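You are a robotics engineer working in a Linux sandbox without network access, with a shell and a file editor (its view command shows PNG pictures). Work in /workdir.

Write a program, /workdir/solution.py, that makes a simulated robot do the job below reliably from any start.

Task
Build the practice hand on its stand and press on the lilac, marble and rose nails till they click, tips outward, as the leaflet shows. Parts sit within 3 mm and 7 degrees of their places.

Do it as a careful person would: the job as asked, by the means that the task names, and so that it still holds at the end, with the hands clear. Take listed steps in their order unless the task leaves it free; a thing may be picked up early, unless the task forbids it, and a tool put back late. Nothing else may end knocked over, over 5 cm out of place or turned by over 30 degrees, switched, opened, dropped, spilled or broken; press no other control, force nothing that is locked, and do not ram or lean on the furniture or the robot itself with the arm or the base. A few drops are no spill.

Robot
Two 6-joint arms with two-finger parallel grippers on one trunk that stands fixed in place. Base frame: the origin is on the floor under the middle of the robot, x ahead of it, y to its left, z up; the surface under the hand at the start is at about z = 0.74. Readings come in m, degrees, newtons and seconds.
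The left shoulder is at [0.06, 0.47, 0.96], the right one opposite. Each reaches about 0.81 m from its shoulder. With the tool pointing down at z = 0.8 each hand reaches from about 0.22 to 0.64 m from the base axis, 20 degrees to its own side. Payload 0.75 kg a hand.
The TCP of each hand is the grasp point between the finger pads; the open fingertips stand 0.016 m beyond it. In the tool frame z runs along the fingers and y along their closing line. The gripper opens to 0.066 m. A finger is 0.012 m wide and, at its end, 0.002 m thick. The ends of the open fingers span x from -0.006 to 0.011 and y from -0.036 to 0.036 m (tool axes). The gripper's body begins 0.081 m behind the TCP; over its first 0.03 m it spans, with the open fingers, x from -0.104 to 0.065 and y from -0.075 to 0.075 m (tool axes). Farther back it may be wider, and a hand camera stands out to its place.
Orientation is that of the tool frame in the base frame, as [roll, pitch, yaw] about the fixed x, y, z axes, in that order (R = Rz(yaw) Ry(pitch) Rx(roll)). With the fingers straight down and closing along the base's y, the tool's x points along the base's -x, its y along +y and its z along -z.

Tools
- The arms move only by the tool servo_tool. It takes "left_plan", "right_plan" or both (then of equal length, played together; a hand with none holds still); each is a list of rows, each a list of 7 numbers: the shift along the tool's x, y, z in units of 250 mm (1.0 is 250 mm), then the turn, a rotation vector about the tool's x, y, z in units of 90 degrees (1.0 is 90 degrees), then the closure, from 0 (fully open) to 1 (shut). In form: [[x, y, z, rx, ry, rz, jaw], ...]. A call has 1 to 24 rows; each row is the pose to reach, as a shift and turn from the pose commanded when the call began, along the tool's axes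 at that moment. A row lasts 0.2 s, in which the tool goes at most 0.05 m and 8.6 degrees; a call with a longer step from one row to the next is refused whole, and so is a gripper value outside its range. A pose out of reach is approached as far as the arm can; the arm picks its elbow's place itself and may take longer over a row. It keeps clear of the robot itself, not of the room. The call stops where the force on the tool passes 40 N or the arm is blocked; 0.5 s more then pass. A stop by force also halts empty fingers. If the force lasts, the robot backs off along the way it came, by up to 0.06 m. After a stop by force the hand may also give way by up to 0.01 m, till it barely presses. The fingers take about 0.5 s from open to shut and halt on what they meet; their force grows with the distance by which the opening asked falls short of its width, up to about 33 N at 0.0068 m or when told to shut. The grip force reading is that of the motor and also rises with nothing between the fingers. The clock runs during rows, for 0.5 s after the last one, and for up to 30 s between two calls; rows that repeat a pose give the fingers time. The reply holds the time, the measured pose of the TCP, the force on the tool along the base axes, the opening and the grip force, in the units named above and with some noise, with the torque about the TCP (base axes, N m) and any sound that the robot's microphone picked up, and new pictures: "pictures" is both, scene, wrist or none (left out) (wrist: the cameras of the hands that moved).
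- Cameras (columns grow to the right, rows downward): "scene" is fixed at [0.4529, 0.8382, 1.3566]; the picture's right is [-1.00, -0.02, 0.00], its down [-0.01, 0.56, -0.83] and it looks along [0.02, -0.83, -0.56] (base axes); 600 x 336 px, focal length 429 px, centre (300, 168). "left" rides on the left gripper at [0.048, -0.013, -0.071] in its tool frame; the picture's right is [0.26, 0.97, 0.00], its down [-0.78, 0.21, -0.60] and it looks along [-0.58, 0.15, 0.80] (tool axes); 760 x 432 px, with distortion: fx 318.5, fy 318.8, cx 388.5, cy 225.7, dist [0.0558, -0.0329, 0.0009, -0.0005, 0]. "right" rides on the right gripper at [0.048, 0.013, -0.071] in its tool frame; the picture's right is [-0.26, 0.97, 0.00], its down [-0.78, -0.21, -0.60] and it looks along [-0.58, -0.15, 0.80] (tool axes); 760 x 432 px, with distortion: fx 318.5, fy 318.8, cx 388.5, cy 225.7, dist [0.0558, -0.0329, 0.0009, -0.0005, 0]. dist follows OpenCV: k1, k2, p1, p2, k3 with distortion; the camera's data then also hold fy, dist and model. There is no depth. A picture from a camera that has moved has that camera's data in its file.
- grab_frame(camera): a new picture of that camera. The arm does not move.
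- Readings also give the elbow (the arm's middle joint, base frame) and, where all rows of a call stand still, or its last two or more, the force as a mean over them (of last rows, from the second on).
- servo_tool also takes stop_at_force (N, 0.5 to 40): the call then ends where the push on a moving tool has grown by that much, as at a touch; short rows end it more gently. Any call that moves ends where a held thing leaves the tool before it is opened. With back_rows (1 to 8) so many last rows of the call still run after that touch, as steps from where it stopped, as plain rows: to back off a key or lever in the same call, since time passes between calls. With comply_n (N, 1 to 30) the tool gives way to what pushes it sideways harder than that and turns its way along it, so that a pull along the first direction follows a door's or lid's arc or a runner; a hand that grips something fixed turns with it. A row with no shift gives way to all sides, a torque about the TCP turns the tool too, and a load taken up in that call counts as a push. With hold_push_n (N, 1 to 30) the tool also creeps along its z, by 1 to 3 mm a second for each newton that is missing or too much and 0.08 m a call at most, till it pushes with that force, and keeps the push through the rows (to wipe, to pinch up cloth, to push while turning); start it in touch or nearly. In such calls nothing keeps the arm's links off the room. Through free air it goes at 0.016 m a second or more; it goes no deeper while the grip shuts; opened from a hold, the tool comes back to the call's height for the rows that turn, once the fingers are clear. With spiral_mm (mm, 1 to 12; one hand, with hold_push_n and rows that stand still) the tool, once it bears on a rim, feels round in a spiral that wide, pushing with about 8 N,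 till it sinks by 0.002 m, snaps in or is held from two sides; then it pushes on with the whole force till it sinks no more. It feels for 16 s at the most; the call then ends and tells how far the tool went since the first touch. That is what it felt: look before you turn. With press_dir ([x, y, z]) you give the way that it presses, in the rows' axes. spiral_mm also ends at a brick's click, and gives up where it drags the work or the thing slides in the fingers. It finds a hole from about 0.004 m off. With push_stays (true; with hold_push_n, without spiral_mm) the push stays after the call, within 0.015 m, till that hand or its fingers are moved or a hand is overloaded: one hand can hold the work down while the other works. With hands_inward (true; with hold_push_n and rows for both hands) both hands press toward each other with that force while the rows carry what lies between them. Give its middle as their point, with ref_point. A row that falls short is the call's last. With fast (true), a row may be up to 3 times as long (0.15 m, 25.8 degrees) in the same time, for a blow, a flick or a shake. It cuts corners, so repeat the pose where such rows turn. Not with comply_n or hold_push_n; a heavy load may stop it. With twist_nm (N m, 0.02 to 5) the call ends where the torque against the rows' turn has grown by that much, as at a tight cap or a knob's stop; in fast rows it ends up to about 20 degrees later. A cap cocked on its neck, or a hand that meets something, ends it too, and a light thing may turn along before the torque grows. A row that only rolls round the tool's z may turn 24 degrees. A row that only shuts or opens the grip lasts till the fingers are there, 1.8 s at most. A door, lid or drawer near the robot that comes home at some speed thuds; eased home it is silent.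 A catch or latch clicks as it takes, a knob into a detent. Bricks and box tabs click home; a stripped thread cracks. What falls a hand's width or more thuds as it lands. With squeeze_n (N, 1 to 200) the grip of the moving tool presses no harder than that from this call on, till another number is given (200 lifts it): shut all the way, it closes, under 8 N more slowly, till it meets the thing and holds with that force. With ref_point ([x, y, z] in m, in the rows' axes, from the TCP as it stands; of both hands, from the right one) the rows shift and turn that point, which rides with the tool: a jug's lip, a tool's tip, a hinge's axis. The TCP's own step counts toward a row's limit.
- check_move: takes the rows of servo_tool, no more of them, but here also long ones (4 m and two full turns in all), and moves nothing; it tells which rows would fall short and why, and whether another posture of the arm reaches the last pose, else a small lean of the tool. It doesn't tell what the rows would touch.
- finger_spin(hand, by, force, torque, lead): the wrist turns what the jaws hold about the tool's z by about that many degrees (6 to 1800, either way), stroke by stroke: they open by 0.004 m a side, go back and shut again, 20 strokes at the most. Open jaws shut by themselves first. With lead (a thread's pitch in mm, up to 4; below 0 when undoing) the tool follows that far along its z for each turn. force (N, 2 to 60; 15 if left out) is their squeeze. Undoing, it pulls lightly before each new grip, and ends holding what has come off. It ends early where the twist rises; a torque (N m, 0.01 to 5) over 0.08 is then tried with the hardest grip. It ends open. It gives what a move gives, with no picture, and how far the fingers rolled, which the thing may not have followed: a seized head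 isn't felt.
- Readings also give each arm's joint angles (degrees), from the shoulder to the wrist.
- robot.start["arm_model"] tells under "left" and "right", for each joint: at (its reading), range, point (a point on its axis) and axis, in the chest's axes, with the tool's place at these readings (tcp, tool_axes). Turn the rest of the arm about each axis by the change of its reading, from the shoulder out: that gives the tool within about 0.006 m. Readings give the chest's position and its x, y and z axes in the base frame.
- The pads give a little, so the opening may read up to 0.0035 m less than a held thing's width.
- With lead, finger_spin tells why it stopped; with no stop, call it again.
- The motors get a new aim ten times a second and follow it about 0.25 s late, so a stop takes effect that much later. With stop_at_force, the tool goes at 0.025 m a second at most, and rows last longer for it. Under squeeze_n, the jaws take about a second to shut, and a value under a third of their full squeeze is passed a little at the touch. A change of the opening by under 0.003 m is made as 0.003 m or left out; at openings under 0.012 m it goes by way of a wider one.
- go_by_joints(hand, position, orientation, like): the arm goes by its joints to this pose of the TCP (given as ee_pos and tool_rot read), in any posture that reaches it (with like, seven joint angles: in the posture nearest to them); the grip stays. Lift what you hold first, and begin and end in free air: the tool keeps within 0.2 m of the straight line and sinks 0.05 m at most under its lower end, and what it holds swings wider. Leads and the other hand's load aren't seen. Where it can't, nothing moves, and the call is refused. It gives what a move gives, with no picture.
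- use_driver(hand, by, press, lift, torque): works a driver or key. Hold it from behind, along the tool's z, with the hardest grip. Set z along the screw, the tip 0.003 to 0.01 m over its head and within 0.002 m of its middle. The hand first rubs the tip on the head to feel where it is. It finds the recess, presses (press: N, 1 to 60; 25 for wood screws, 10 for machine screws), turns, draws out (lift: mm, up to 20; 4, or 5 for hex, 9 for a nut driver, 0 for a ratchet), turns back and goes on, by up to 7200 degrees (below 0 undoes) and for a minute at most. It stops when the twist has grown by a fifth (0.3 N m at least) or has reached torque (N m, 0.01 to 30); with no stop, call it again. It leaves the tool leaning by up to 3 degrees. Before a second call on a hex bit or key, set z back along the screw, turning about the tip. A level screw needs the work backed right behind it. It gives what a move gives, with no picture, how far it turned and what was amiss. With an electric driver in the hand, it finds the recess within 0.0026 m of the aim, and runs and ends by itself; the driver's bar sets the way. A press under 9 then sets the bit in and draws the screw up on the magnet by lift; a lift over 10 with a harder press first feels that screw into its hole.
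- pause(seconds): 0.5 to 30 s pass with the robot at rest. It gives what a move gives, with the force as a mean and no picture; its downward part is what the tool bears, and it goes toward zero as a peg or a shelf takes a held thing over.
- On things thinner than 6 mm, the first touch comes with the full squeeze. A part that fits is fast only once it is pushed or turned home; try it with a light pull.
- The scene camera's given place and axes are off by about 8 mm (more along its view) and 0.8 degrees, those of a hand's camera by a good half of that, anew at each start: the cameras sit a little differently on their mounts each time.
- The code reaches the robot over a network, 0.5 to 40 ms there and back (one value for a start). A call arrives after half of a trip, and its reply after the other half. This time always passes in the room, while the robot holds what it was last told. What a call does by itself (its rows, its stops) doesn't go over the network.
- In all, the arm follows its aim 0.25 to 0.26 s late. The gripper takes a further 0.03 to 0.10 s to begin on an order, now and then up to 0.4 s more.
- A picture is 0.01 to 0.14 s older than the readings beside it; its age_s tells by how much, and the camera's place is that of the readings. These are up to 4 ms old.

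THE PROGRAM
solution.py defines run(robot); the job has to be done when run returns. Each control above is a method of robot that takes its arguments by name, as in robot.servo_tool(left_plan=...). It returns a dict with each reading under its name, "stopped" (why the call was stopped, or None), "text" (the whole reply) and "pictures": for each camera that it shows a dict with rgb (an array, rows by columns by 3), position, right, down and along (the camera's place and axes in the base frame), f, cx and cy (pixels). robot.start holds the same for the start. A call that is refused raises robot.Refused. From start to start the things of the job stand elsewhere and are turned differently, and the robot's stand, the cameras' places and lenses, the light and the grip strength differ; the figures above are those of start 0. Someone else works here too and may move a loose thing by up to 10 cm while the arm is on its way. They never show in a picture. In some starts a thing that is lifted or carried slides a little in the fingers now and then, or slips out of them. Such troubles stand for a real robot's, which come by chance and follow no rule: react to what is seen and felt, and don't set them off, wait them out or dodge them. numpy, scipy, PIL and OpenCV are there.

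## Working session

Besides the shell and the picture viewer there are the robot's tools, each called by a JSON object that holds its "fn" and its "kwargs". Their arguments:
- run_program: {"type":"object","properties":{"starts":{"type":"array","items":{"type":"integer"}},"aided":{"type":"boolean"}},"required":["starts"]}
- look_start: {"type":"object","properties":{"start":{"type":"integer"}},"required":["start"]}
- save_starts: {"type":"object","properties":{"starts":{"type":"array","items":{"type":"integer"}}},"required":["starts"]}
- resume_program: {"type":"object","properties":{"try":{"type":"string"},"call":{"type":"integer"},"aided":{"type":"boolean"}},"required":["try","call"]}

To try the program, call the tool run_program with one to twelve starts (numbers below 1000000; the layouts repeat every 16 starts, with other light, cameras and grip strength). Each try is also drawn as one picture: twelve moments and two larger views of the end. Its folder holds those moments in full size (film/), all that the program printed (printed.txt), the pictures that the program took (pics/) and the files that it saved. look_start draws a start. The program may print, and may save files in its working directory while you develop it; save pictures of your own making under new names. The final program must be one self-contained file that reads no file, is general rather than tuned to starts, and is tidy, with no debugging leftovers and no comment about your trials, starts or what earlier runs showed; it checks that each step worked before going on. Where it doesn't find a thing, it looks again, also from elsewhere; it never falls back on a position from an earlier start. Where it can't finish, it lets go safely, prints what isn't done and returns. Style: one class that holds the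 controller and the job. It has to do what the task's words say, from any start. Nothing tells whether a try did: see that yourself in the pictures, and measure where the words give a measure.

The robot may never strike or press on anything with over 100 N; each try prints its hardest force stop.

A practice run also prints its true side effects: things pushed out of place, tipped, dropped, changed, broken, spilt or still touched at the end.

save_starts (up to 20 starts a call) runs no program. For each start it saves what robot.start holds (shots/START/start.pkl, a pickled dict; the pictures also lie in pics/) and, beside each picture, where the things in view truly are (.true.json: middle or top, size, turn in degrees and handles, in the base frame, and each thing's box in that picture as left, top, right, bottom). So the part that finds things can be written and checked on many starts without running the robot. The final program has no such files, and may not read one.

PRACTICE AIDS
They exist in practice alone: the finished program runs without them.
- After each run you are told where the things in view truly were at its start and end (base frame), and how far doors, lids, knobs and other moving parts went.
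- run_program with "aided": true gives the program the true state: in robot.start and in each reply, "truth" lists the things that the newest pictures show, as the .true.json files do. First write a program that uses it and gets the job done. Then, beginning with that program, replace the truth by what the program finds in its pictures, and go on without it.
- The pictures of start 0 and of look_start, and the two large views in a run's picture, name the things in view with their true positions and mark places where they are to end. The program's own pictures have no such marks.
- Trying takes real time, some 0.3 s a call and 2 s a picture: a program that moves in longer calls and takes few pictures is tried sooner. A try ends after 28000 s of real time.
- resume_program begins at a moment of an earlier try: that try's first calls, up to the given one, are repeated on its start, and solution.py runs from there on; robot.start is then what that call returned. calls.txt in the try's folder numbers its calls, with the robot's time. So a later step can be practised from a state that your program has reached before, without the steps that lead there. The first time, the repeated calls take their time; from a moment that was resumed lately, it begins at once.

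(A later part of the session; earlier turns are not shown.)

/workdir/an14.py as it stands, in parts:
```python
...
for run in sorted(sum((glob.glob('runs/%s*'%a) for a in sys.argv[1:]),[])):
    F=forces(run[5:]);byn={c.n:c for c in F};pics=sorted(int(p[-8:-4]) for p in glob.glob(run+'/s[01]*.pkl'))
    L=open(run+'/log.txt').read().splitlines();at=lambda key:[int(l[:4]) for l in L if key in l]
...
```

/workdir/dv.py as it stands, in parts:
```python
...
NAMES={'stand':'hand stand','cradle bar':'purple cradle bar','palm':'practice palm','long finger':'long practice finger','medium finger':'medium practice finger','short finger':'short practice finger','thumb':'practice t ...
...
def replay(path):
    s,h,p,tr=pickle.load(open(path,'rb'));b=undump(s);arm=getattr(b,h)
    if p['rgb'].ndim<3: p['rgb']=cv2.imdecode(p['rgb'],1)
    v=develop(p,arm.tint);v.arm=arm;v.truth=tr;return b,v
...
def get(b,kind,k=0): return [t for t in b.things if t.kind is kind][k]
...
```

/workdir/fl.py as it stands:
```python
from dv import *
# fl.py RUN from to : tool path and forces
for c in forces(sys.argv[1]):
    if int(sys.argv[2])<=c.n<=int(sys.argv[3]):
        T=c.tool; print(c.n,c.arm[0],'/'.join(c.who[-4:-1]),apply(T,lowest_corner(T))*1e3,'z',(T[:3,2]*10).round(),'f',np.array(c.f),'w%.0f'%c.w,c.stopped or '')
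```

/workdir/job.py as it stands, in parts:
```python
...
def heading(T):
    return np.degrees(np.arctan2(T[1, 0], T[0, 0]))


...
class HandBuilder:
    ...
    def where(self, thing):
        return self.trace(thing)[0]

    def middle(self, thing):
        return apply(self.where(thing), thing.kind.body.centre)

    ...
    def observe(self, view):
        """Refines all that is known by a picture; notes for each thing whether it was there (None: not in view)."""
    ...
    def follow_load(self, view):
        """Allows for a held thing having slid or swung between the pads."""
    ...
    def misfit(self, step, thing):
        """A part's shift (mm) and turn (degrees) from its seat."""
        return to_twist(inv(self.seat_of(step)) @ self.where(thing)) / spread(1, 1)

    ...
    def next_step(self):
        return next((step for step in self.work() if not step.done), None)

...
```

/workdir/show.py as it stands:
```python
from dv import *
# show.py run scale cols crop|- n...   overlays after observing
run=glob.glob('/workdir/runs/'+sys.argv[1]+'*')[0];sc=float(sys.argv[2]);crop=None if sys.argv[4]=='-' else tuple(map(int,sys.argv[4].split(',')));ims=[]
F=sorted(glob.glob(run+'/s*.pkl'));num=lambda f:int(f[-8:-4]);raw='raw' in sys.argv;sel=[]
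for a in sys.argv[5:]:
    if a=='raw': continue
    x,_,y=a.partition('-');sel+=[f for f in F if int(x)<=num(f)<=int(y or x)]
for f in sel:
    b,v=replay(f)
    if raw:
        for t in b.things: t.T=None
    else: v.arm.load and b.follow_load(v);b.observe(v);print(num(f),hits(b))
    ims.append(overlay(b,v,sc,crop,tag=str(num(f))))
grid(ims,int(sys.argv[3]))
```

```bash
cd /workdir && cat src/g_handle.py
```

```text
    # ------------------------------------------------------------ handling

    def travel(self, arm, goal):
        """Takes the hand and its load to a pose, no higher over the things on the way than is safe."""
        start, ends = self.tool(arm), (arm.q, self.joints_for(arm, goal))
        if ends[1] is None:
            raise Setback('out of reach')
        points = np.vstack([HOUSING, jaw_points(arm.width)[::3]])
        if arm.load:
            points = np.vstack([points, apply(arm.load.T, arm.load.kind.body.points)])
        obstacles = self.obstacles(arm.load)
        way = [start] + [self.true_chain(arm, q)[0] for q in self.straight(arm, *ends, 12)]
        lowest = np.array([apply(T, points)[:, 2].min() for T in way])
        for height in TABLE + np.arange(40, 130, 10) * MM:
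            raised = [above(T, max(height - low, 0) / MM) for T, low in zip(way, lowest)]
            if all(self.room(apply(T, points), obstacles) > 20 for T in raised):
                break
        path = [arm.q]
        for T in [*raised[:-1:3], raised[-1], goal]:
            q = self.joints_for(arm, T, path[-1])
            if q is not None and np.abs(q - path[-1]).max() > 0.05 * DEG:
                path += self.straight(arm, path[-1], q, 30)
        self.drive(arm, path[1:] + [ends[1]])

    def rise(self, arm, mm):
        """Lifts the hand straight up, or draws it back if it cannot reach that."""
        T = self.tool(arm)
        for goal in above(T, mm), above(T, mm / 2) @ shift(z=-mm / 2), T @ shift(z=-mm):
            if self.joints_for(arm, goal, arm.q) is not None:
                return self.move(arm, goal, 8)

    def park(self, arm):
        goal = pose((0.31, 0.36 * arm.side, 0.95)) @ DOWN
        if norm(self.tool(arm)[:3, 3] - goal[:3, 3]) > 0.05:
            self.travel(arm, goal)

    def inspect(self, target, distance, yaw=0, arm=None):
        """Looks down at a place, with the given arm or the nearer one."""
        nearer = self.left if target[1] > 0 else self.right
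        for arm in [arm] if arm else (nearer, self.other(nearer)):
            goal = self.vantage(arm, np.array([*target[:2], TABLE + 0.01]), distance, -arm.side * yaw)
            if goal is not None:
                self.park(self.other(arm))
                if not arm.load:
                    self.set_jaws(arm, 66)
                self.travel(arm, goal)
                return self.look(arm)

    def examine(self, thing):
        """Finds out whether a stray nail or cradle bar has come to lie on its back."""
        is_nail = thing.kind.group == 'nail'
        shows_underside = shows_nail_underside if is_nail else shows_cradle_underside
        upside_down = False
        for yaw in (0, 70, -50):
            view = self.inspect(self.middle(thing), 0.17 if is_nail else 0.2, yaw)
            if thing.T is None:
                return
            if view and thing.seen:
                upside_down |= shows_underside(view, inv(self.trace_camera(view.arm)[0]) @ self.where(thing))
        if upside_down != (thing.T[2, 2] < 0):
            self.declare(thing, thing.T @ (ON_ITS_BACK if is_nail else turned(thing.kind.body, DOWN)), thing.kind.doubt / 2)
        if is_nail and thing.T[2, 3] < TABLE + 0.03:
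            self.examine_from_aside(thing, 0.15 if upside_down else -0.04)
        if thing.T is not None:
            thing.last = None

    def examine_from_aside(self, nail, odds):
        """Seen from low down, a nail's outline tells how high it lies and adds to the odds that it lies on its back."""
        play = spread((2, 2, 1.5), (1, 1, 4))
        for spot in self.low_vantages(nail):
            self.park(self.other(spot.arm))
            self.set_jaws(spot.arm, 66)
            self.travel(spot.arm, spot.tool)
            view, T = self.snap(spot.arm), nail.T
            flat = pose([*T[:2, 3], TABLE]) @ spin('z', np.arctan2(-T[0, 1], T[1, 1]) / DEG)
            upright, inverted = (max((self.try_pose(view, nail, nail.kind, above(side, height), play) for height in range(-2, 23, 4)),
                                     key=lambda trial: trial.score * (self.room(trial.middle[None], self.obstacles(nail)) > 0.5))
                                 for side in (flat, flat @ ON_ITS_BACK))
            if max(upright.score, inverted.score) > 0.5:
                odds += np.clip(inverted.score - upright.score, -0.15, 0.15)
                self.declare(nail, (inverted if odds > 0 else upright).T, play)
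                self.observe(view)
                if abs(odds) > 0.08 or nail.T is None:
                    return

    def identify(self, finger):
        """Tells which of the loose fingers this is by its length and girth, which only close looks from above show."""
        loose = [thing for thing in self.things if thing.kind.group == 'finger' and thing.parent is None]
        kinds, scores = {thing.kind.name: thing.kind for thing in loose}, Counter()
        for yaw in (0, 70, -50) if len(kinds) > 1 else ():
            view = self.inspect(self.middle(finger), 0.2, yaw)
            if finger.T is None:
                return
            if view and finger.shown > 0.85:
                scores.update({name: max(map(SCORE, self.try_variants(view, finger, kind))) for name, kind in kinds.items()})
                (_, best), (_, second) = scores.most_common(2)
                if best > second + 0.08:
                    break
        kind = kinds[scores.most_common(1)[0][0]] if scores else finger.kind
        if kind is not finger.kind:
            rival = min((thing for thing in loose if thing.kind is kind), key=self.trust_in)
            for thing, new in (rival, finger.kind), (finger, kind):
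                if thing.T is not None:
                    self.declare(thing, thing.T @ pose(thing.kind.body.centre - new.body.centre), new.doubt / 2)
                thing.kind, thing.trust = new, 0
        finger.trust = 1

    def opening(self, tool, thing):
        """The widest that the jaws should open around a thing without touching its neighbours."""
        widths = np.minimum(thing.kind.width + np.array([9, 6] if self.lies_flat(thing) else [14, 11, 8, 6]), 66)
        return next((width for width in widths if self.jaw_room(tool, width, self.obstacles(thing)) > 1.5), widths[-1])

    def confirm(self, thing, expected):
        """Makes sure that the last look showed a thing about where it was expected."""
        if thing.T is not None and not thing.seen and thing.shown > 0.25:
            self.lose(thing)
        if thing.T is None or np.any(np.abs(to_twist(inv(expected) @ self.where(thing))) > spread(9, 12)):
            raise Setback(f'the {thing.kind.name} is not where it was')
        if thing.parent is None and thing is not self.stand:
            self.rest(thing)

    def reach_for(self, thing, plan, aloft):
        """Brings the open jaws around a thing, looking at it twice on the way."""
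        arm, expected = plan.arm, self.where(thing)
        up = expected[:3, 2] if aloft else np.array([0, 0, 1])

        def over(mm):
            return pose(up * mm * MM) @ self.where(thing) @ plan.hold

        self.set_jaws(arm, 66)
        hover = self.aim_camera(arm, over(0), self.middle(thing), 0.155 + thing.kind.body.radius / 3)
        self.travel(arm, hover if np.isfinite(self.strain(arm, hover, 66, [])) else over(50))
        self.loosen(thing, spread((2, 2, 0.5), (1, 1, 3)))
        view = self.look(arm)
        if thing.T is not None and thing.parent is None and thing is not self.stand and thing.shown > 0.8:
            self.reconsider(view, thing)
        self.confirm(thing, expected)
        height = next((mm for mm in (22, 30, 38) if self.room(apply(over(mm), jaw_points(66)), self.obstacles()) > 6), 46)
        self.move(arm, over(38 if aloft else height), 10)
        self.look(arm)
        self.confirm(thing, expected)
        self.set_jaws(arm, ASKEW_OPENING if plan.grip.askew else self.opening(over(0), thing))
        self.settle(arm, over(height - 6), within=(1, 1, 1.5 if aloft else 3))
        if self.lies_flat(thing):
            # the pads have to rest on the surface to get low enough
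            self.move(arm, over(5), 5)
            self.look(arm)
            self.confirm(thing, expected)
            self.settle(arm, over(4), TIP[:3, 3], (0.8, 0.8, 0.8), tries=6)
            self.bear_down(arm, over(0), 7)
            touch = self.tool(arm)[2, 3]
            self.relax(arm)
            if self.tool(arm)[2, 3] > touch + 0.8 * MM:
                self.bear_down(arm, over(0), 4)
        else:
            self.move(arm, over(2), 5)
            self.settle(arm, over(0), TIP[:3, 3], (0.8, 0.8, 0.7), tries=6)

    def lies_flat(self, thing):
        return thing.kind.group == 'nail' and self.middle(thing)[2] < TABLE + 0.016

    def on_post(self, thing):
        return thing.kind.group == 'nail' and thing.parent is None and 0.016 < self.middle(thing)[2] - TABLE < 0.026

    def grasp(self, thing, plan):
        """Takes hold of a thing on the table or in the other hand."""
        arm, aloft = plan.arm, self.other(plan.arm).load is thing
        if not aloft:
            self.park(self.other(arm))
        self.used[arm.name, id(plan.grip)] += 1
        self.reach_for(thing, plan, aloft)
        self.set_jaws(arm, 0)
        if not (arm.width > 4 and (plan.grip.askew or thing is self.stand or abs(arm.width + 1 - thing.kind.width) < 3 + thing.kind.width / 15)):
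            self.set_jaws(arm, arm.width + 25)
            if self.lies_flat(thing):
                self.lose(thing)
            raise Setback(f'the jaws did not close on the {thing.kind.name} as they should')
        if thing.kind.group == 'nail':
            # its sloping flanks would shoot it out of a hard grip
            self.slacken(arm, NAIL_SQUEEZE)
        if self.on_post(thing):
            self.fixtures.append((POST, self.where(thing)))
        self.hand_over(thing, arm)
        arm.load, pads = thing, inv(thing.T) @ TIP
        self.loosen(thing, spread((0.7, 2, 0.7), (4, 1.5, 4)), pads)
        if not plan.grip.askew:
            # the pads centre a part and square it up
            A, noise = np.zeros((3, len(self.doubt))), np.diag([0.6 * MM, 1.5 * DEG, 1.5 * DEG]) ** 2
            A[:, thing.slots] = adjoint(inv(pads))[1::2]
            self.correct(A, inv(noise), solve(noise, to_twist(inv(plan.hold @ TIP) @ pads)[1::2]), 0)

    def draw_out(self, arm):
        """Draws a held nail out sideways from under what would be in the way of lifting it."""
        T, obstacles = self.tool(arm), self.obstacles(arm.load)
        points = apply(T, np.vstack([apply(arm.load.T, arm.load.kind.body.points), jaw_points(arm.width)]))

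        def cost(slide):
            way = [shift(*slide / 2, 3)] + [shift(*slide, mm) for mm in range(3, 40, 6)]
            return norm(slide) / 12 - min(0, *(self.room(apply(at, points), obstacles) for at in way))

        slide = min((mm * spin('z', yaw)[:2, 0] for mm in (0, 8, 16, 24) for yaw in range(0, 360, 30)), key=cost)
        if slide.any():
            self.move(arm, shift(*slide, 2) @ T, 4)

    def push_out(self, thing):
        """Pushes a part that cannot be gripped where it lies a little way with shut jaws."""
        plan, expected = self.plan_push(thing), self.where(thing)
        if np.isfinite(plan.cost):
            arm = plan.arm
            self.park(self.other(arm))
            self.set_jaws(arm, 66)
            self.travel(arm, plan.tool @ shift(z=-55))
            self.look(arm)
            self.confirm(thing, expected)
            goal = pose(self.middle(thing) - apply(expected, thing.kind.body.centre)) @ plan.tool
            self.set_jaws(arm, 0)
            for mm in 30, 6:
                self.move(arm, goal @ shift(z=-mm), 5)
                self.settle(arm, goal @ shift(z=-mm), TIP[:3, 3], (1, 1, 1.5), tries=4)
            self.move(arm, goal, 3)
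            self.bear_down(arm, goal, 5)
            self.move(arm, pose(plan.slide) @ above(self.tool(arm), -1), 3)
            self.move(arm, self.tool(arm) @ shift(z=-40), 8)
            thing.T = pose(plan.slide) @ thing.T
        self.lose(thing)

    def pass_over(self, thing, plan):
        """Offers the held part to the other hand; puts it back if that does not take it."""
        giver, taker, origin = plan.arm, plan.then.arm, self.tool(plan.arm)
        try:
            self.rise(giver, 30)
            self.travel(giver, plan.air @ plan.hold)
            self.look(giver)
            self.grasp(thing, plan.then)
        except Setback:
            self.draw_back(taker)
            if giver.load:
                self.put_down(giver, origin)
            raise
        self.release(giver, giver.width + 14)
        self.draw_back(giver)

    def draw_back(self, arm):
        self.move(arm, self.tool(arm) @ shift(z=-45), 8)
        self.park(arm)

    def reconsider(self, view, thing):
        """Tries whether a close picture shows a thing turned otherwise."""
        own, *rivals = self.try_variants(view, thing, thing.kind)
        best = max(rivals, key=SCORE)
        if best.score > max(own.score + 0.04, 0.5):
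            self.lose(thing)
            self.adopt(best)

    def let_go(self, arm, parent=None, rise=35):
        thing = arm.load
        self.relax(arm)
        width = 66 if thing is self.stand else max(self.opening(self.tool(arm), thing), arm.width + 7)
        self.hand_over(thing, parent)
        if thing.kind.group == 'nail':
            # the pads guide it as it falls
            self.release(arm, arm.width + 4)
            self.set_jaws(arm, width)
        else:
            # around a finger, wider jaws could wedge between the cradle bar's dividers
            self.release(arm, thing.kind.width + 4.2 if thing.kind.group == 'finger' else width)
        self.rise(arm, rise)
        self.set_jaws(arm, 66)

    def put_down(self, arm, tool):
        """Sets the held part down with the tool at this pose and finds out how it lies."""
        thing = arm.load
        self.travel(arm, above(tool, 12))
        self.settle(arm, above(tool, 8), within=(3, 3, 1.5), tries=3)
        low = max(0.5, (apply(tool @ thing.T, thing.kind.body.points)[:, 2].min() - apply(tool, jaw_points(arm.width))[:, 2].min()) / MM + PAD_BEYOND_TIP)
        self.move(arm, above(tool, low + 0.5), 4)
        self.settle(arm, above(tool, low), TIP[:3, 3], (3, 3, 1), tries=3)
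        if thing.kind.group == 'nail':
            self.bear_down(arm, tool, 6)
        self.let_go(arm)
        self.lose(thing)
        self.inspect(apply(thing.last, thing.kind.body.centre), 0.19, 30, arm)

    def set_aside(self, arm, step=None):
        """Puts a part down that cannot be fitted as it is held."""
        thing = arm.load
        take = np.array([[0 if one is arm else np.inf] for one in self.arms])
        give = np.minimum(self.fitting_costs(step, thing), 50) if step else np.zeros((2, len(thing.kind.grips)))
        plan = self.plan_relay(thing, ([Bag(T=inv(thing.T))], take), (thing.kind.grips, give))
        if np.isinf(plan.cost):
            low = apply(self.where(thing), thing.kind.body.points)
            drop = next(mm for mm in range(400) if self.room(low - (0, 0, mm * MM), self.obstacles(thing)) < 3 or low[:, 2].min() - mm * MM < TABLE)
            plan.put = above(self.tool(arm), -drop)
        self.put_down(arm, plan.put)
```

```bash
cd /workdir && python3 fl.py 095_start197 168 265 | cut -c1-130
```

```text
168 r present/watch/look [388.3   2.6 783.8] z [  2.   1. -10.] f [-1.7 -5.  -2.4] w15 
169 r slide_in/present/move [395.3   9.8 774.5] z [  3.   2. -10.] f [ 0.6  0.9 -1.6] w15 
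170 r present/watch/look [395.3   9.8 774.6] z [  3.   2. -10.] f [ 1.4  1.  -2.1] w15 
171 r enter/align/settle [395.2   5.  770.9] z [  2.   2. -10.] f [ 4.6  6.9 -1.1] w15 
172 r enter/align/settle [397.6   5.4 771.1] z [  2.   2. -10.] f [ 5.   7.1 -1.1] w15 
173 r enter/align/settle [396.7   6.1 771.4] z [  2.   2. -10.] f [ 5.2  6.9 -0.7] w15 
174 r slide_in/enter/move [396.8   9.4 770.2] z [  2.   2. -10.] f [-8.2 -9.6 -1.2] w15 
175 r enter/align/settle [397.2   8.5 769.9] z [  2.   2. -10.] f [-4.6 -1.7 -0.8] w15 
176 r enter/align/settle [397.4   8.5 770.2] z [  3.   2. -10.] f [-6.4 -6.9 -1.5] w15 
177 r enter/align/settle [398.4   9.5 770.2] z [  2.   2. -10.] f [-6.4 -2.9 -0.4] w15 
178 r slide_in/enter/move [405.8  12.8 768.7] z [  3.   2. -10.] f [-2.6  3.9  3.4] w15 
179 r enter/watch/look [405.8  12.8 768.7] z [  3.   2. -10.] f [-0.8  5.3  2. ] w15 
180 r slide_in/enter/move [406.3  10.7 769.5] z [  2.   2. -10.] f [-0.2  3.3 -1.8] w15 
181 r enter/watch/look [406.3  10.6 769.5] z [  2.   2. -10.] f [ 0.4  4.9 -1.6] w15 
182 r enter/align/settle [406.4  10.2 769.2] z [  2.   2. -10.] f [-2.   2.9 -2.4] w15 
183 r enter/align/settle [406.3  10.4 769.5] z [  2.   2. -10.] f [ 0.4  5.7 -0.1] w15 
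184 r enter/align/settle [405.9  10.9 769.6] z [  2.   2. -10.] f [-3.3 -4.8 -1.6] w15 
185 r slide_in/enter/move [405.6  11.8 769.4] z [  2.   2. -10.] f [-10.5 -12.4  -1.1] w15 
186 r enter/align/settle [408.2  13.7 771.1] z [  2.   2. -10.] f [-4.7 -1.9 -1.1] w15 
187 r enter/align/settle [408.   13.2 771.3] z [  2.   2. -10.] f [-7.1 -7.4 -2.9] w15 
188 r enter/align/settle [408.3  12.  771.9] z [  2.   2. -10.] f [-6.1 -6.7 -1.4] w15 
189 r slide_in/enter/move [410.7  14.6 769.1] z [  2.   2. -10.] f [-6.9 -4.4 -0.6] w15 
190 r enter/watch/look [410.7  14.6 769.1] z [  2.   2. -10.] f [-6.9 -4.3 -0.6] w15 
191 r slide_in/enter/move [411.4  13.9 769.3] z [  2.   2. -10.] f [-9.3 -8.2 -1.8] w15 
192 r enter/watch/look [411.4  14.  769.4] z [  2.   2. -10.] f [-8.6 -9.2 -1.2] w15 
193 r enter/align/settle [411.   15.1 770.1] z [  2.   2. -10.] f [-3.3  0.5  0.2] w15 
194 r enter/align/settle [411.   15.1 770. ] z [  2.   2. -10.] f [-3.1 -1.  -0.2] w15 
195 r slide_in/enter/move [411.9  14.9 769.6] z [  2.   2. -10.] f [-11.3 -10.7  -0.9] w15 
196 r enter/align/settle [416.7  17.7 772.6] z [  2.   2. -10.] f [-3.2 -1.   0.9] w15 
197 r enter/align/settle [416.4  15.4 772. ] z [  2.   2. -10.] f [-3.9 -1.  -1.9] w15 
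198 r enter/align/settle [416.4  15.5 772.1] z [  2.   2. -10.] f [-0.8  0.5 -1.1] w15 
199 r slide_in/enter/move [415.9  18.  769.6] z [  2.   2. -10.] f [-9.5 -8.5 -1.2] w15 
200 r enter/watch/look [415.9  18.  769.7] z [  2.   2. -10.] f [-8.4 -8.8 -1.2] w15 
201 r slide_in/enter/move [415.7  18.  771.5] z [  2.   1. -10.] f [-7.  -5.1 -1.3] w15 
202 r enter/watch/look [415.7  18.  771.5] z [  2.   1. -10.] f [-6.5 -6.4 -1.4] w15 
203 r enter/align/settle [415.7  17.3 771.8] z [  2.   1. -10.] f [-1.5  3.4 -1.2] w15 
204 r enter/align/settle [417.7  13.3 771.6] z [  2.   1. -10.] f [ 4.3  7.1 -1.2] w15 
205 r enter/align/settle [416.9  13.5 771.4] z [  2.   1. -10.] f [ 4.   6.5 -1.1] w15 
206 r enter/align/settle [415.8  15.1 772.1] z [  2.   1. -10.] f [-1.6 -2.3 -1.5] w15 
207 r enter/align/settle [415.6  15.1 772.1] z [  1.   1. -10.] f [ 3.8  4.6 -1. ] w15 
208 r enter/align/settle [416.7  14.3 772.4] z [  2.   1. -10.] f [-1.8 -2.5 -1.8] w15 
209 r enter/align/settle [416.3  14.1 772.5] z [  1.   1. -10.] f [1.6 1.7 0.2] w15 
210 r enter/align/settle [416.4  14.  772.6] z [  1.   1. -10.] f [-0.3  1.3 -0.6] w15 
211 r enter/align/settle [416.3  14.3 772.7] z [  1.   1. -10.] f [1.9 3.3 0.2] w15 
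212 r enter/align/settle [416.2  14.7 772.8] z [  1.   1. -10.] f [ 1.6  3.5 -0.6] w15 
213 r slide_in/enter/move [416.4  16.7 770.1] z [  2.   1. -10.] f [-4.2 -3.2 -0.5] w15 
214 r enter/align/settle [418.3  18.  769.7] z [  2.   1. -10.] f [-0.1  3.1  2.8] w15 
215 r enter/align/settle [418.6  18.2 769.7] z [  2.   1. -10.] f [0.8 4.8 5.4] w15 
216 r enter/align/settle [418.6  18.  769.6] z [  2.   1. -10.] f [-4.1  0.2  0.6] w15 
217 r slide_in/enter/move [423.6  21.7 769.7] z [  2.   1. -10.] f [-9.8 -8.8 -1.2] w15 
218 r enter/watch/look [423.6  21.7 769.7] z [  2.   1. -10.] f [-9.8 -8.1 -1.2] w15 
219 r slide_in/enter/move [424.   20.7 769.7] z [  2.   1. -10.] f [-5.  -2.1 -1.6] w15 
220 r enter/watch/look [424.   20.7 769.7] z [  2.   1. -10.] f [-3.9 -2.8 -1.6] w15 
221 r slide_in/enter/move [425.1  15.2 778.2] z [  2.   1. -10.] f [-3.2 -4.4 -1.2] w15 
222 r recover/rise/move [427.3  16.  809.1] z [  2.   1. -10.] f [-1.5 -2.3 -1.1] w15 
223 r inspect/park/travel [ 333.3 -273.1  902.7] z [  1.   0. -10.] f [ 4.4  3.5 -1.7] w15 
224 r inspect/park/travel [ 304.8 -361.3  931.9] z [  0.   0. -10.] f [-0.4  1.2 -1.3] w15 
225 l review/inspect/travel [402.  116.4 861.9] z [  1.  -1. -10.] f [ 0.7 -0.9 -0.3] w66 
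226 l review/inspect/look [402.3 116.6 862. ] z [  1.  -1. -10.] f [ 1.7 -0.5 -1.7] w66 
227 r present/rise/move [ 305.2 -360.5  948.8] z [  0.   0. -10.] f [ 0.1  0.7 -0.9] w15 
228 r slide_in/present/look [ 305.2 -360.5  948.8] z [  0.   0. -10.] f [0.5 1.3 0.3] w15 
229 r slide_in/present/travel [394.4 -63.5 819.4] z [  1.   1. -10.] f [-5.6 -7.1  1. ] w15 
230 r slide_in/present/travel [422.1  10.1 784.2] z [  1.   1. -10.] f [-2.9 -9.5 -2.4] w15 
231 r present/watch/look [422.3  10.2 784.3] z [  1.   1. -10.] f [ 0.2 -4.9 -2.5] w15 
232 r slide_in/present/move [425.5  17.3 777.7] z [  2.   1. -10.] f [8.6 5.7 1.3] w15 
233 r present/watch/look [425.5  17.4 777.7] z [  2.   1. -10.] f [8.5 5.3 0.4] w15 
234 r enter/align/settle [423.5  19.1 772.4] z [  1.   1. -10.] f [ -3.6 -11.9  -2. ] w15 
235 r enter/align/settle [421.1  20.6 771.6] z [  1.   2. -10.] f [ 6.7  5.6 -0.6] w15 
236 r enter/align/settle [421.9  19.3 772.3] z [  1.   1. -10.] f [-1.4 -5.8 -1.6] w15 
237 r enter/align/settle [421.7  20.7 773.2] z [  1.   2. -10.] f [1.8 2.5 0.2] w15 
238 r enter/align/settle [423.4  18.1 771.1] z [  1.   2. -10.] f [4.9 6.8 0.2] w15 
239 r slide_in/enter/move [425.   19.4 769.6] z [  1.   1. -10.] f [-3.2 -4.8  2.5] w15 
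240 r enter/align/settle [428.8  20.4 770. ] z [  2.   1. -10.] f [-0.6 -3.6  1.7] w15 
241 r enter/align/settle [429.5  21.5 770. ] z [  2.   1. -10.] f [-10.4 -17.7  -0.1] w15 
242 r enter/align/settle [429.4  21.5 769.9] z [  2.   1. -10.] f [-3.6 -9.7  1.5] w15 
243 r slide_in/enter/move [430.1  22.7 769.6] z [  1.   1. -10.] f [ 0.5 -1.9  5.6] w15 
244 r enter/watch/look [430.1  22.7 769.6] z [  1.   1. -10.] f [ 0.6 -2.4  5.2] w15 
245 r slide_in/enter/move [429.9  23.1 769.2] z [  1.   1. -10.] f [-0.3 -2.3  0. ] w15 
246 r enter/watch/look [429.8  23.  769.2] z [  1.   1. -10.] f [-0.7 -5.  -0.5] w15 
247 r enter/align/settle [430.2  21.  772.5] z [  1.   1. -10.] f [ -7.4 -14.9  -4.4] w15 
248 r enter/align/settle [431.   20.9 775.8] z [  1.   1. -10.] f [ -8.5 -17.1  -4.2] w15 
249 r enter/align/settle [430.8  22.  774.7] z [  1.   1. -10.] f [-2.  -7.6 -0.9] w15 
250 r enter/align/settle [424.5  22.7 771.6] z [  1.   1. -10.] f [-5.3 -7.9 -2.2] w15 
251 r enter/align/settle [429.7  19.2 772.1] z [  1.   1. -10.] f [ 1.1 -3.3 -1.3] w15 
252 r enter/align/settle [427.9  20.1 770.5] z [  1.   1. -10.] f [-0.4 -4.5 -2. ] w15 
253 r enter/align/settle [431.   19.5 770.9] z [  2.   1. -10.] f [ 2.2 -2.8 -2.1] w15 
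254 r enter/align/settle [430.6  19.2 771.1] z [  2.   1. -10.] f [ -2.5 -12.7  -2.7] w15 
255 r enter/align/settle [430.   18.3 771.6] z [  2.   1. -10.] f [ -3.2 -15.9  -3.5] w15 
256 r enter/align/settle [430.2  20.2 770.9] z [  2.   1. -10.] f [ 9.6  0.2 -3.5] w15 
257 r slide_in/enter/move [429.8  22.4 769.8] z [  1.   1. -10.] f [ -1.8 -12.9  -3.6] w15 
258 r enter/align/settle [430.7  22.9 769.7] z [  1.   1. -10.] f [ -4.1 -15.3  -0.1] w15 
259 r enter/align/settle [434.4  25.8 770.1] z [  2.   1. -10.] f [ -7.  -18.6  -1. ] w15 
260 r enter/align/settle [434.2  26.  770. ] z [  2.   1. -10.] f [ -4.1 -13.2  -1.4] w15 
261 r recover/let_go/release [434.3  26.3 769.9] z [  2.   1. -10.] f [ 1.7 -6.8 -2. ] w16 
262 r recover/let_go/release [435.8  26.8 770.3] z [  2.   1. -10.] f [ -5.7 -18.7  -3.8] w20 
263 r let_go/rise/move [431.4  19.5 775.8] z [  1.   1. -10.] f [  4.2  -3.  -13.3] w20 
264 r attempt/recover/let_go [431.8  19.5 776.2] z [  1.   1. -10.] f [  4.4  -3.  -12.2] w66 
265 r inspect/park/travel [419.8  12.6 767.7] z [  1.   0. -10.] f [-3.  -5.3 -1.5] w66 stopped in row 5 (right hand): the force o
```

```bash
cd /workdir && python3 show.py 095_start197 0.8 2 - 170 179 190 202 218 244 && cat dv.py | head -120
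```

```text
170 stan:0.83/0.2 crad:0.73/0.4 palm:0.70/0.1 long:0.82/0.6 thum:0.54/0.4 medi:0.81/0.6
179 stan:0.81/0.2 crad:0.66/0.4 palm:0.76/0.1 long:0.83/0.6 thum:0.55/0.2 medi:0.81/0.6
190 stan:0.82/0.2 crad:0.58/0.3 palm:0.72/0.1 long:0.81/0.6 thum:0.56/0.2 medi:0.81/0.6
202 stan:0.77/0.2 crad:0.57/0.3 palm:0.68/0.2 long:0.79/0.5 thum:0.64/0.2 medi:0.81/0.6
218 stan:0.73/0.2 crad:0.56/0.3 palm:0.80/0.1 long:0.80/0.5 thum:0.76/0.2 medi:0.80/0.6
244 stan:0.79/0.2 crad:0.68/0.3 palm:0.84/0.1 long:0.79/0.5 thum:0.70/0.1 medi:0.82/0.6
"""Dev helpers on top of job.py"""
import os;os.environ.setdefault('OPENBLAS_NUM_THREADS','1')
import sys,pickle,time,glob,json,re
sys.path.insert(0,'/workdir')
from job import *
import job
np.set_printoptions(precision=1,suppress=True,linewidth=170)
MD=np.array([1000]*3+[57.3]*3)
NAMES={'stand':'hand stand','cradle bar':'purple cradle bar','palm':'practice palm','long finger':'long practice finger','medium finger':'medium practice finger','short finger':'short practice finger','thumb':'practice thumb'}
def truth_of(s):
    T={}
    for f in glob.glob(f'/workdir/shots/{s%16}/pics/*.true.json'):
        for t in json.load(open(f))['things']: T[t['name']+str(t['centre'])]=t
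    return list(T.values())
def compare(b,truth):
    o=[]
    for t in b.things:
        if t.T is None: o.append(t.kind.name+' LOST');continue
        T=b.where(t);c=apply(T,t.kind.body.centre);c_=[x for x in truth if x['name']==NAMES.get(t.kind.name,t.kind.name)]
        if not c_: continue
        x=min(c_,key=lambda x:norm(c-x['centre']));d=(c-x['centre'])*1e3;per=180 if t.kind.group=='board' else 360
        o.append('%s %.0f,%.0f,%.0f|%.0f|t%.0f/%d'%(t.kind.name[:6],*d,(heading(T)-x['yaw']+per/2)%per-per/2,np.degrees(np.arccos(T[2,2])),x['tilt']))
    return '  '.join(o)
def overlay(b,view,sc=1,crop=None,gap=2.5,tag=''):
    cam=b.trace_camera(view.arm)[0];scene=b.scene(cam,b.known())
    im=np.clip(view.rgb,0,255).astype(np.uint8);x0,y0,x1,y1=crop or (0,0,760,432)
    im=cv2.warpAffine(im,np.array([[1/sc,0,x0+.5/sc-.5],[0,1/sc,y0+.5/sc-.5]]),(int((x1-x0)*sc),int((y1-y0)*sc)),flags=cv2.INTER_CUBIC|cv2.WARP_INVERSE_MAP)
    jaws=b.jaws_in(cam,JAWS,[view.arm])
    for k,(body,T) in enumerate(scene[4:]+jaws):
        n=len(scene)-4;r=outline(view,body,T,scene if k<n else jaws,gap/min(sc,1.5)*1.3)
        col=(0,255,255) if k>=n else (0,255,0) if getattr(b.known()[k],'seen',None) is not False else (255,0,0)
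        for q in np.round((r.pixels-[x0,y0]+.5)*sc-.5).astype(int):
            if 0<=q[0]<im.shape[1] and 0<=q[1]<im.shape[0]: im[q[1]:q[1]+1+(sc>2),q[0]:q[0]+1+(sc>2)]=col
    im=np.ascontiguousarray(im[::-1,::-1]);cv2.putText(im,tag,(3,12),0,.45,(255,255,0),1,cv2.LINE_AA);return im
def grid(ims,n,fn='/workdir/v/a.png'):
    ims=list(ims)
    while len(ims)%n: ims.append(np.zeros_like(ims[0]))
    cv2.imwrite(fn,np.vstack([np.hstack(ims[i:i+n]) for i in range(0,len(ims),n)])[...,::-1])
def hits(b): return ' '.join('%s:%.2f/%.1f'%(t.kind.name[:4],t.hit,t.shown) for t in b.known() if getattr(t,'seen',None) is not None)
class Tap:
    limit=1800
    """Counts calls, keeps pictures."""
    def __init__(s,robot,n=0): s.r=robot;s.start=robot.start;s.Refused=robot.Refused;s.n=n;s.say=print
    def __getattr__(s,name):
        f=getattr(s.r,name)
        def g(**k):
            s.n+=1
            if s.n>s.limit: raise SystemExit('call limit')
            r=f(**k);extra=[l for l in r['text'].split('\n') if not re.match(r'(t:|(left|right)_[a-z_ ]+:|(left|right) joints allow|chest|truth|picture|stops so far: \d+, the hardest at \d+ N$|taken)',l)]
            if extra: getattr(s,'say')('   >>',' | '.join(extra)[:200])
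            return r
        return g
import io,traceback
SHARED=list({id(k):k for k in KINDS}.values())+list(FITS.values())
class Pk(pickle.Pickler):
    def persistent_id(s,o): return next((i for i,k in enumerate(SHARED) if k is o),None) if isinstance(o,Bag) else None
class Un(pickle.Unpickler):
    def persistent_load(s,i): return SHARED[i] if i<len(SHARED) else None
def dump(b):
    f=io.BytesIO();Pk(f).dump({k:v for k,v in b.__dict__.items() if k not in('robot','reply') and not callable(v)});return f.getvalue()
def undump(s,robot=None):
    b=HandBuilder.__new__(HandBuilder);b.__dict__.update(Un(io.BytesIO(s)).load());b.robot=robot;b.__dict__.setdefault('used',Counter())
    for name,kind,on,seat in STEPS: b.steps[name].seat=seat
    return b
def save(b,name,quiet=False):
    pickle.dump((b.robot.n,dump(b)),open(name+'.ck','wb'))
    if not quiet: print('checkpoint',name,b.robot.n)
def load(robot,path):
    n,s=pickle.load(open(glob.glob('/workdir/runs/'+path.replace('/','*/')+'.ck')[0],'rb'));b=undump(s,Tap(robot,n));b.reply=robot.start;return watch(b)
def watch(b):
    """Saves the state before each picture, for replay, and logs the main moves."""
    snap=b.snap
    def snap2(arm):
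        v=snap(arm);v.n=b.robot.n;p=dict(b.reply['pictures'][arm.name]);p['rgb']=cv2.imencode('.png',p['rgb'])[1];pickle.dump((dump(b),arm.name,p,b.reply.get('truth')),open('s%04d.pkl'%v.n,'wb'));return v
    b.snap=snap2;log=open('log.txt','w');t0=time.time()
    def say(*a): print('%4d %4.0fs'%(b.robot.n,time.time()-t0),*a,file=log,flush=True)
    b.say=b.robot.say=say
    send=b.send;calls=open('forces.pkl','wb')
    def send2(arm,aims,**k):
        a0,q0=arm.aim,arm.q
        try: return send(arm,aims,**k)
        finally:
            r=b.reply;pickle.dump(dict(n=b.robot.n,arm=arm.name,a0=a0,q0=q0,aims=aims,q=arm.q,f=r[arm.name+'_ft_force'],t=r[arm.name+'_torque'],w=arm.width,tool=b.tool(arm),stopped=r['stopped'],who=[f.name for f in traceback.extract_stack() if f.filename.endswith('job.py')]),calls);calls.flush()
    b.send=send2
    def wrap(name,before=None,after=None):
        f=getattr(b,name)
        def g(*a,**k):
            if before: before(*a,**k)
            try: r=f(*a,**k)
            except Setback as e:
                if not hasattr(e,'told'): e.told=1;say('  !! in',name,e)
                raise
            if after: after(r,*a,**k)
            return r
        setattr(b,name,g)
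    def mis():
        st=getattr(b,'now',None);t=st and next((a.load for a in b.arms if a.load),st.thing)
        return ' | off %s'%b.misfit(b.steps[st.name],t) if t and t.T is not None and b.stand.T is not None and st.on and t.kind is st.kind and norm(b.misfit(st,t)[:3])<60 else ''
    def start(st):
        if not st.failures: save(b,st.name.replace(' ','_'),True)
        b.now=st;say('== '+st.name,'failures',st.failures)
    wrap('install',start,lambda r,st:say('== DONE',st.name,b.misfit(st,st.thing)))
    wrap('look',after=lambda r,arm:say('  look',arm.name[0],hits(b),mis()))
    wrap('grasp',lambda t,p:say('grasp',t.kind.name,p.arm.name,'cost %.0f'%getattr(p,'cost',0),'lean %.0f'%np.degrees(np.arccos(-(b.where(t)@p.hold)[2,2])),'at',b.where(t)[:3,3]*1e3,'relay' if getattr(p,'put',None) is not None else ''),lambda r,t,p:say('  width',p.arm.width,tw(p.hold@t.T)))
    wrap('put_down',lambda a,T:say('put_down',(T@TIP)[:3,3]*1e3))
    wrap('align',after=lambda r,*a:say('  aligned',mis()))
    wrap('press',after=lambda r,arm,g,p,f:say('  press',arm.name[0],(apply(b.tool(arm),p)-apply(g,p))*1e3,np.array(b.reply[arm.name+'_ft_force'])))
    for n in('recover','review','hold_palm','let_go','set_aside','present','press_on','pass_over'): wrap(n,lambda *a,n=n,**k:say(n))
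    wrap('slide_in',lambda st,a:st.failures or save(b,st.name.replace(' ','_')+'_held',True));wrap('lay_on',lambda st,a:st.failures or save(b,st.name.replace(' ','_')+'_held',True))
    wrap('identify',lambda t:say('identify',t.kind.name),lambda r,t:say('  is',t.kind.name,t.T is not None));wrap('check',lambda *a:say('== check'),lambda r,*a:[say('   ',st.name,st.done and b.misfit(st,st.thing)) for st in b.work()]);wrap('fetch');wrap('best_stand_shift',after=lambda r:say('shift',r*1e3))
    wrap('survey',after=lambda r:(save(b,'survey',True),say('edge %.3f'%b.table_edge,compare(b,truth_of(int(os.getcwd().split('start')[1]))))))
    return b
import os
def replay(path):
    s,h,p,tr=pickle.load(open(path,'rb'));b=undump(s);arm=getattr(b,h)
    if p['rgb'].ndim<3: p['rgb']=cv2.imdecode(p['rgb'],1)
    v=develop(p,arm.tint);v.arm=arm;v.truth=tr;return b,v
def tw(T): return to_twist(T)*MD
def sd(b,A): return np.sqrt(np.diag(A@b.doubt@A.T))*MD
def get(b,kind,k=0): return [t for t in b.things if t.kind is kind][k]
```

View /workdir/v/a.png

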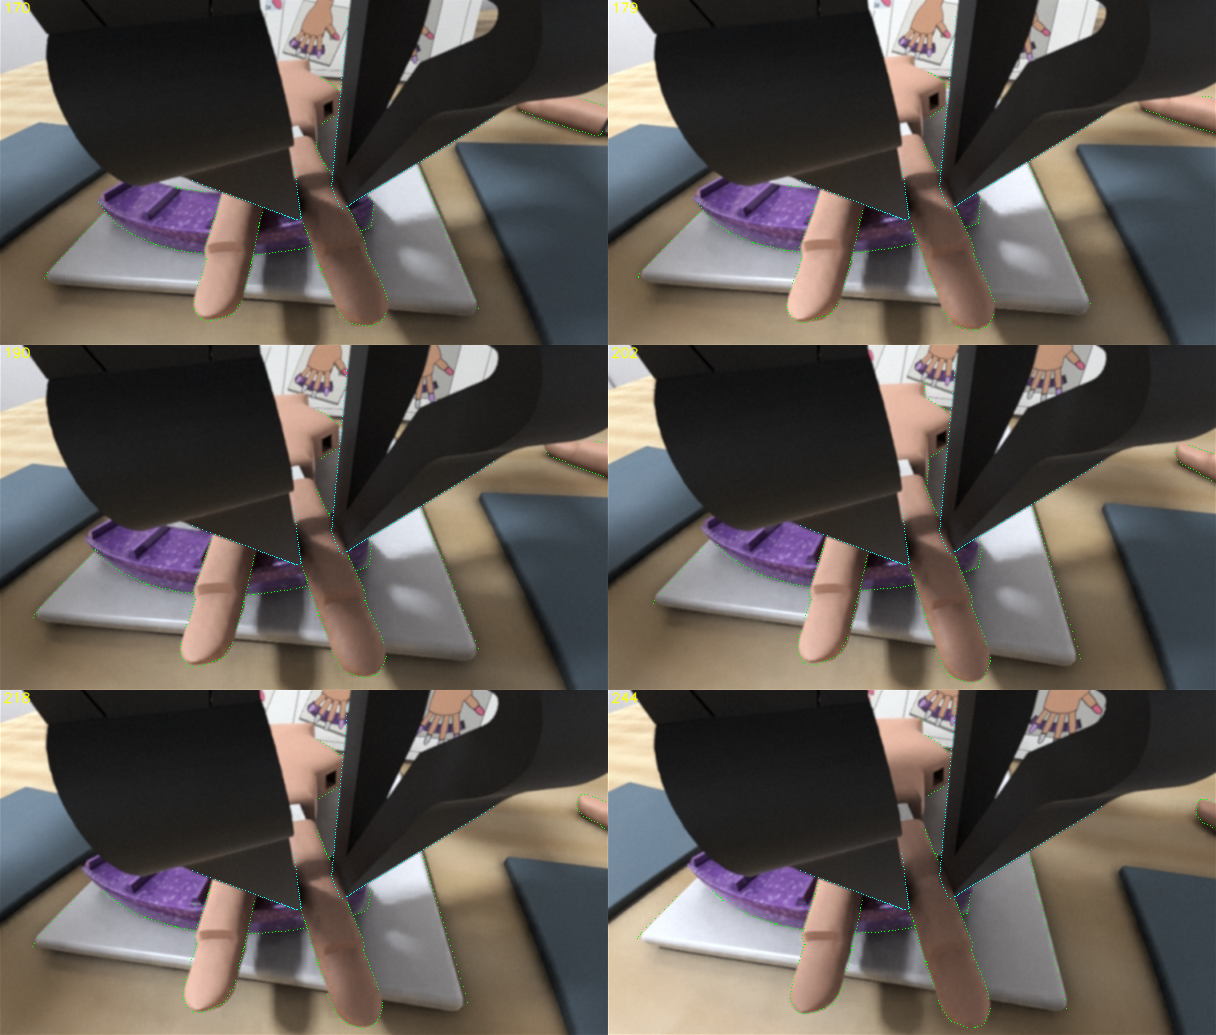

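```bash
cd /workdir && cat > an15.py <<'P'
from dv import *
# estimate vs truth of held part relative to palm/stand
run=glob.glob('runs/'+sys.argv[1]+'*')[0]
for f in sorted(glob.glob(run+'/s[01]*.pkl')):
    n=int(f[-8:-4])
    if not int(sys.argv[2])<=n<=int(sys.argv[3]): continue
    b,v=replay(f)
    if v.arm.load: b.follow_load(v)
    b.observe(v);st=b.next_step();t=v.arm.load
    o=[]
    for th in [b.stand,b.steps['palm'].thing,t]:
        if th is None or th.T is None: continue
        c=b.middle(th);c_=[x for x in v.truth or [] if x['name']==NAMES.get(th.kind.name,th.kind.name)]
        if not c_: o.append(th.kind.name[:5]+' -');continue
        x=min(c_,key=lambda x:norm(c-x['centre']))
        o.append('%s true %s y%.1f t%s err %s %.1f'%(th.kind.name[:5],np.array(x['centre'])*1e3,x['yaw'],x['tilt'],(c-x['centre'])*1e3,(heading(b.where(th))-x['yaw']+180)%360-180))
    print(n,' | '.join(o), b.misfit(st,t) if t and st.on else '')
P
python3 an15.py 095_start197 166 246; python3 an15.py 095_start197 315 393
```

```text
166 stand true [472.  53. 759.] y-84.0 t0 err [ 2.2  1.3 -0.3] -0.2 | palm true [498.  60. 776.] y-85.0 t0 err [ 3.   1.5 -1.2] 0.1 | mediu true [ 397. -266.  770.] y-113.0 t0 err [ 1.7  1.8 -0.6] -0.5 [ 266.1 -152.2   -7.    -1.8    0.5  -49.6]
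168 stand true [472.  53. 759.] y-84.0 t0 err [ 2.2  1.7 -0.3] -0.2 | palm true [498.  60. 776.] y-85.0 t0 err [ 3.1  1.8 -1.2] 0.1 | mediu true [392.   4. 789.] y-64.0 t1 err [ 1.5  0.7 -0.8] -0.3 [  1.5 -28.6  13.1  -1.3  -0.8  -0.4]
170 stand true [472.  53. 759.] y-84.0 t0 err [ 2.2  1.5 -0.3] -0.2 | palm true [498.  60. 776.] y-85.0 t0 err [ 3.1  1.6 -1.2] 0.1 | mediu true [399.  12. 781.] y-63.0 t3 err [ 1.3 -0.1 -1.5] -1.0 [ -2.5 -19.3   4.8  -0.3  -0.5  -0.1]
179 stand true [479.  58. 759.] y-84.0 t0 err [ 2.5  0.5 -0.3] 0.3 | palm true [506.  65. 777.] y-84.0 t1 err [ 2.2  0.9 -2.2] -0.4 | mediu true [409.  15. 775.] y-63.0 t6 err [ 1.4 -0.7 -1.3] -1.2 [ -0.2 -17.5  -0.2   1.3  -0.4  -0.9]
181 stand true [479.  58. 759.] y-84.0 t0 err [ 2.7  0.2 -0.3] 0.4 | palm true [506.  65. 777.] y-83.0 t1 err [ 2.4  0.6 -2.1] -1.3 | mediu true [409.  13. 775.] y-62.0 t6 err [ 2.  -0.4 -0.8] -1.5 [  0.9 -17.8  -0.2   0.2   0.3  -0.2]
190 stand true [485.  61. 759.] y-84.0 t0 err [ 1.5  1.1 -0.3] 1.0 | palm true [511.  69. 777.] y-84.0 t0 err [ 2.2  0.7 -2.1] 0.3 | mediu true [414.  17. 775.] y-62.0 t6 err [ 1.4 -0.4 -1.4] -1.5 [ -0.1 -18.2  -0.8   0.2   0.1  -0.8]
192 stand true [485.  61. 759.] y-84.0 t0 err [ 1.8  1.4 -0.3] 1.0 | palm true [511.  69. 777.] y-84.0 t0 err [ 2.5  0.9 -2.1] 0.3 | mediu true [415.  16. 775.] y-62.0 t6 err [ 1.2  0.2 -1.2] -0.9 [  0.4 -18.1  -0.8  -0.1  -0.   -0.2]
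200 stand true [490.  64. 759.] y-84.0 t0 err [ 1.6  1.9 -0.3] 2.0 | palm true [516.  72. 777.] y-84.0 t0 err [ 2.2  1.9 -2.1] 1.3 | mediu true [419.  20. 775.] y-62.0 t11 err [ 1.6  0.4 -1.3] -1.7 [ -0.9 -18.3   0.8   3.2   0.7  -2. ]
202 stand true [490.  64. 759.] y-84.0 t0 err [ 1.6  2.1 -0.2] 1.7 | palm true [517.  72. 777.] y-84.0 t0 err [ 1.2  1.9 -2.1] 1.1 | mediu true [419.  20. 777.] y-60.0 t8 err [ 1.5  0.6 -1.8] -1.4 [ -2.  -18.3   1.1   0.6   0.3   0.5]
218 stand true [497.  70. 759.] y-83.0 t0 err [ 1.   1.2 -0.2] 1.1 | palm true [523.  77. 777.] y-83.0 t1 err [ 1.5  2.1 -2.1] 0.4 | mediu true [427.  24. 775.] y-60.0 t7 err [ 1.3  0.2 -1.7] -1.4 [ -0.4 -17.7  -1.2  -0.2  -0.4   0.2]
220 stand true [497.  70. 759.] y-83.0 t0 err [ 1.4  0.3 -0.2] 1.8 | palm true [524.  77. 777.] y-83.0 t1 err [ 0.8  1.6 -2.1] 1.1 | mediu true [428.  23. 775.] y-60.0 t8 err [ 1.1  0.3 -1.9] -1.5 [ -0.8 -17.5  -0.9   0.8   0.2  -0.7]
226 stand true [497.  70. 759.] y-83.0 t0 err [ 1.2  1.1 -0.2] -0.3 | palm true [524.  77. 776.] y-82.0 t0 err [ 1.4  1.5 -0.8] -0.2 
228 stand true [497.  70. 759.] y-83.0 t0 err [ 1.2  1.1 -0.2] -0.3 | palm true [524.  77. 776.] y-82.0 t0 err [ 1.4  1.5 -0.8] -0.2 | mediu true [ 306. -361.  952.] y-91.0 t4 err [ 1.  -0.4 -1.3] -1.5 [ 292.9 -314.5  169.8   -9.7    1.   -31.3]
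231 stand true [497.  70. 759.] y-83.0 t0 err [ 1.5  1.  -0.2] -0.2 | palm true [524.  77. 776.] y-82.0 t0 err [ 1.8  1.5 -1. ] -0.1 | mediu true [426.  13. 789.] y-60.0 t5 err [ 1.4 -0.2 -2. ] -1.1 [  7.2 -24.8  11.7  -1.1  -0.7  -0. ]
233 stand true [497.  70. 759.] y-83.0 t0 err [ 1.6  0.9 -0.2] -0.3 | palm true [524.  77. 776.] y-82.0 t0 err [ 1.8  1.5 -1. ] -0.1 | mediu true [429.  20. 783.] y-60.0 t7 err [ 1.8 -0.3 -2.1] -2.0 [  3.1 -18.5   6.5   0.6   0.2  -0.9]
244 stand true [502.  72. 759.] y-83.0 t0 err [ 1.6  0.8 -0.2] -0.4 | palm true [529.  80. 777.] y-83.0 t1 err [ 1.8  0.3 -1.8] 0.8 | mediu true [433.  25. 775.] y-59.0 t6 err [ 2.5 -0.1 -2.5] -1.7 [ -0.4 -17.2  -2.3   0.   -0.4   0.5]
246 stand true [502.  72. 759.] y-83.0 t0 err [ 1.8  0.6 -0.2] -0.3 | palm true [529.  80. 777.] y-83.0 t1 err [ 1.9  0.2 -1.7] 0.8 | mediu true [433.  26. 775.] y-60.0 t7 err [ 2.2 -0.7 -2.6] -1.4 [ -0.8 -17.2  -2.2   0.7   0.4  -0.2]
315 stand true [506.  75. 759.] y-83.0 t0 err [ 2.3  1.6 -0.2] 0.4 | palm true [533.  83. 776.] y-84.0 t0 err [ 1.8  1.2 -0.5] 0.7 | mediu true [ 438. -171.  770.] y-90.0 t0 err [ 1.4  1.1 -0.1] 0.0 [ 191.  -112.7   -5.3    0.6    0.9  -27.7]
317 stand true [506.  75. 759.] y-83.0 t0 err [ 2.4  1.4 -0.2] 0.4 | palm true [533.  83. 776.] y-84.0 t0 err [ 2.   1.  -0.7] 0.7 | mediu true [427.  27. 792.] y-62.0 t1 err [1.6 1.  0.1] 0.1 [ -2.8 -27.1  17.   -0.2   0.2   0.4]
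319 stand true [506.  75. 759.] y-83.0 t0 err [ 2.4  1.5 -0.2] 0.5 | palm true [533.  83. 776.] y-84.0 t0 err [ 2.   1.1 -0.7] 0.8 | mediu true [434.  29. 782.] y-62.0 t2 err [1.  1.  0.1] -0.1 [ -1.5 -20.6   7.1  -0.2  -0.3   0.1]
338 stand true [512.  79. 759.] y-81.0 t0 err [ 2.7  1.  -0.2] 0.3 | palm true [538.  88. 777.] y-81.0 t0 err [ 3.   0.4 -1.8] -0.4 | mediu true [442.  33. 780.] y-62.0 t1 err [ 1.7  1.  -0.4] 0.2 [ -2.9 -18.4   4.6  -0.3  -1.   -1.4]
341 stand true [512.  79. 759.] y-81.0 t0 err [ 2.8  0.9 -0.2] 0.3 | palm true [538.  88. 776.] y-81.0 t0 err [ 3.1  0.3 -0.8] -0.3 | mediu true [442.  32. 780.] y-61.0 t1 err [1.6 0.4 0.3] 0.8 [ -2.5 -19.3   5.5   0.1   0.6   0.1]
372 stand true [518.  83. 759.] y-80.0 t0 err [ 2.1  1.9 -0.2] -0.1 | palm true [545.  92. 776.] y-80.0 t0 err [ 1.7  1.9 -0.8] 0.4 
374 stand true [518.  83. 759.] y-80.0 t0 err [ 2.1  1.9 -0.2] -0.1 | palm true [545.  92. 776.] y-80.0 t0 err [ 1.7  1.9 -0.8] 0.4 | mediu true [ 301. -360.  954.] y-90.0 t30 err [1.4 1.2 1.2] 0.6 [ 269.9 -358.3  165.1  -29.8    8.2  -30. ]
377 stand true [518.  83. 759.] y-80.0 t0 err [ 2.7  1.5 -0.2] -0.1 | palm true [545.  92. 776.] y-80.0 t0 err [ 2.3  1.4 -1. ] 0.4 | mediu true [444.  28. 789.] y-59.0 t1 err [ 1.   0.8 -0.7] 0.6 [ -0.9 -27.8  13.6  -0.3  -0.2   0.2]
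379 stand true [518.  83. 759.] y-80.0 t0 err [ 2.8  1.4 -0.2] -0.1 | palm true [545.  92. 776.] y-80.0 t0 err [ 2.2  1.3 -1.1] 0.3 | mediu true [450.  33. 783.] y-59.0 t0 err [ 1.8  0.2 -0.9] 0.3 [ -1.1 -19.6   7.7   0.1   0.5   0. ]
391 stand true [518.  83. 759.] y-80.0 t0 err [ 3.1  1.4 -0.2] 0.2 | palm true [545.  92. 776.] y-80.0 t0 err [ 2.5  1.4 -1.2] 0.6 | mediu true [459.  37. 775.] y-59.0 t0 err [ 2.   0.9 -0.1] 0.6 [-0.8 -9.7  0.9  0.4  0.1 -0. ]
393 stand true [518.  83. 759.] y-80.0 t0 err [ 2.9  1.5 -0.2] 0.2 | palm true [545.  92. 777.] y-80.0 t0 err [ 2.3  1.5 -2.2] 0.4 | mediu true [467.  42. 775.] y-58.0 t1 err [ 1.2  0.9 -0.1] 0.1 [-1.2 -0.8  0.5 -0.4 -0.5  0.7]
```

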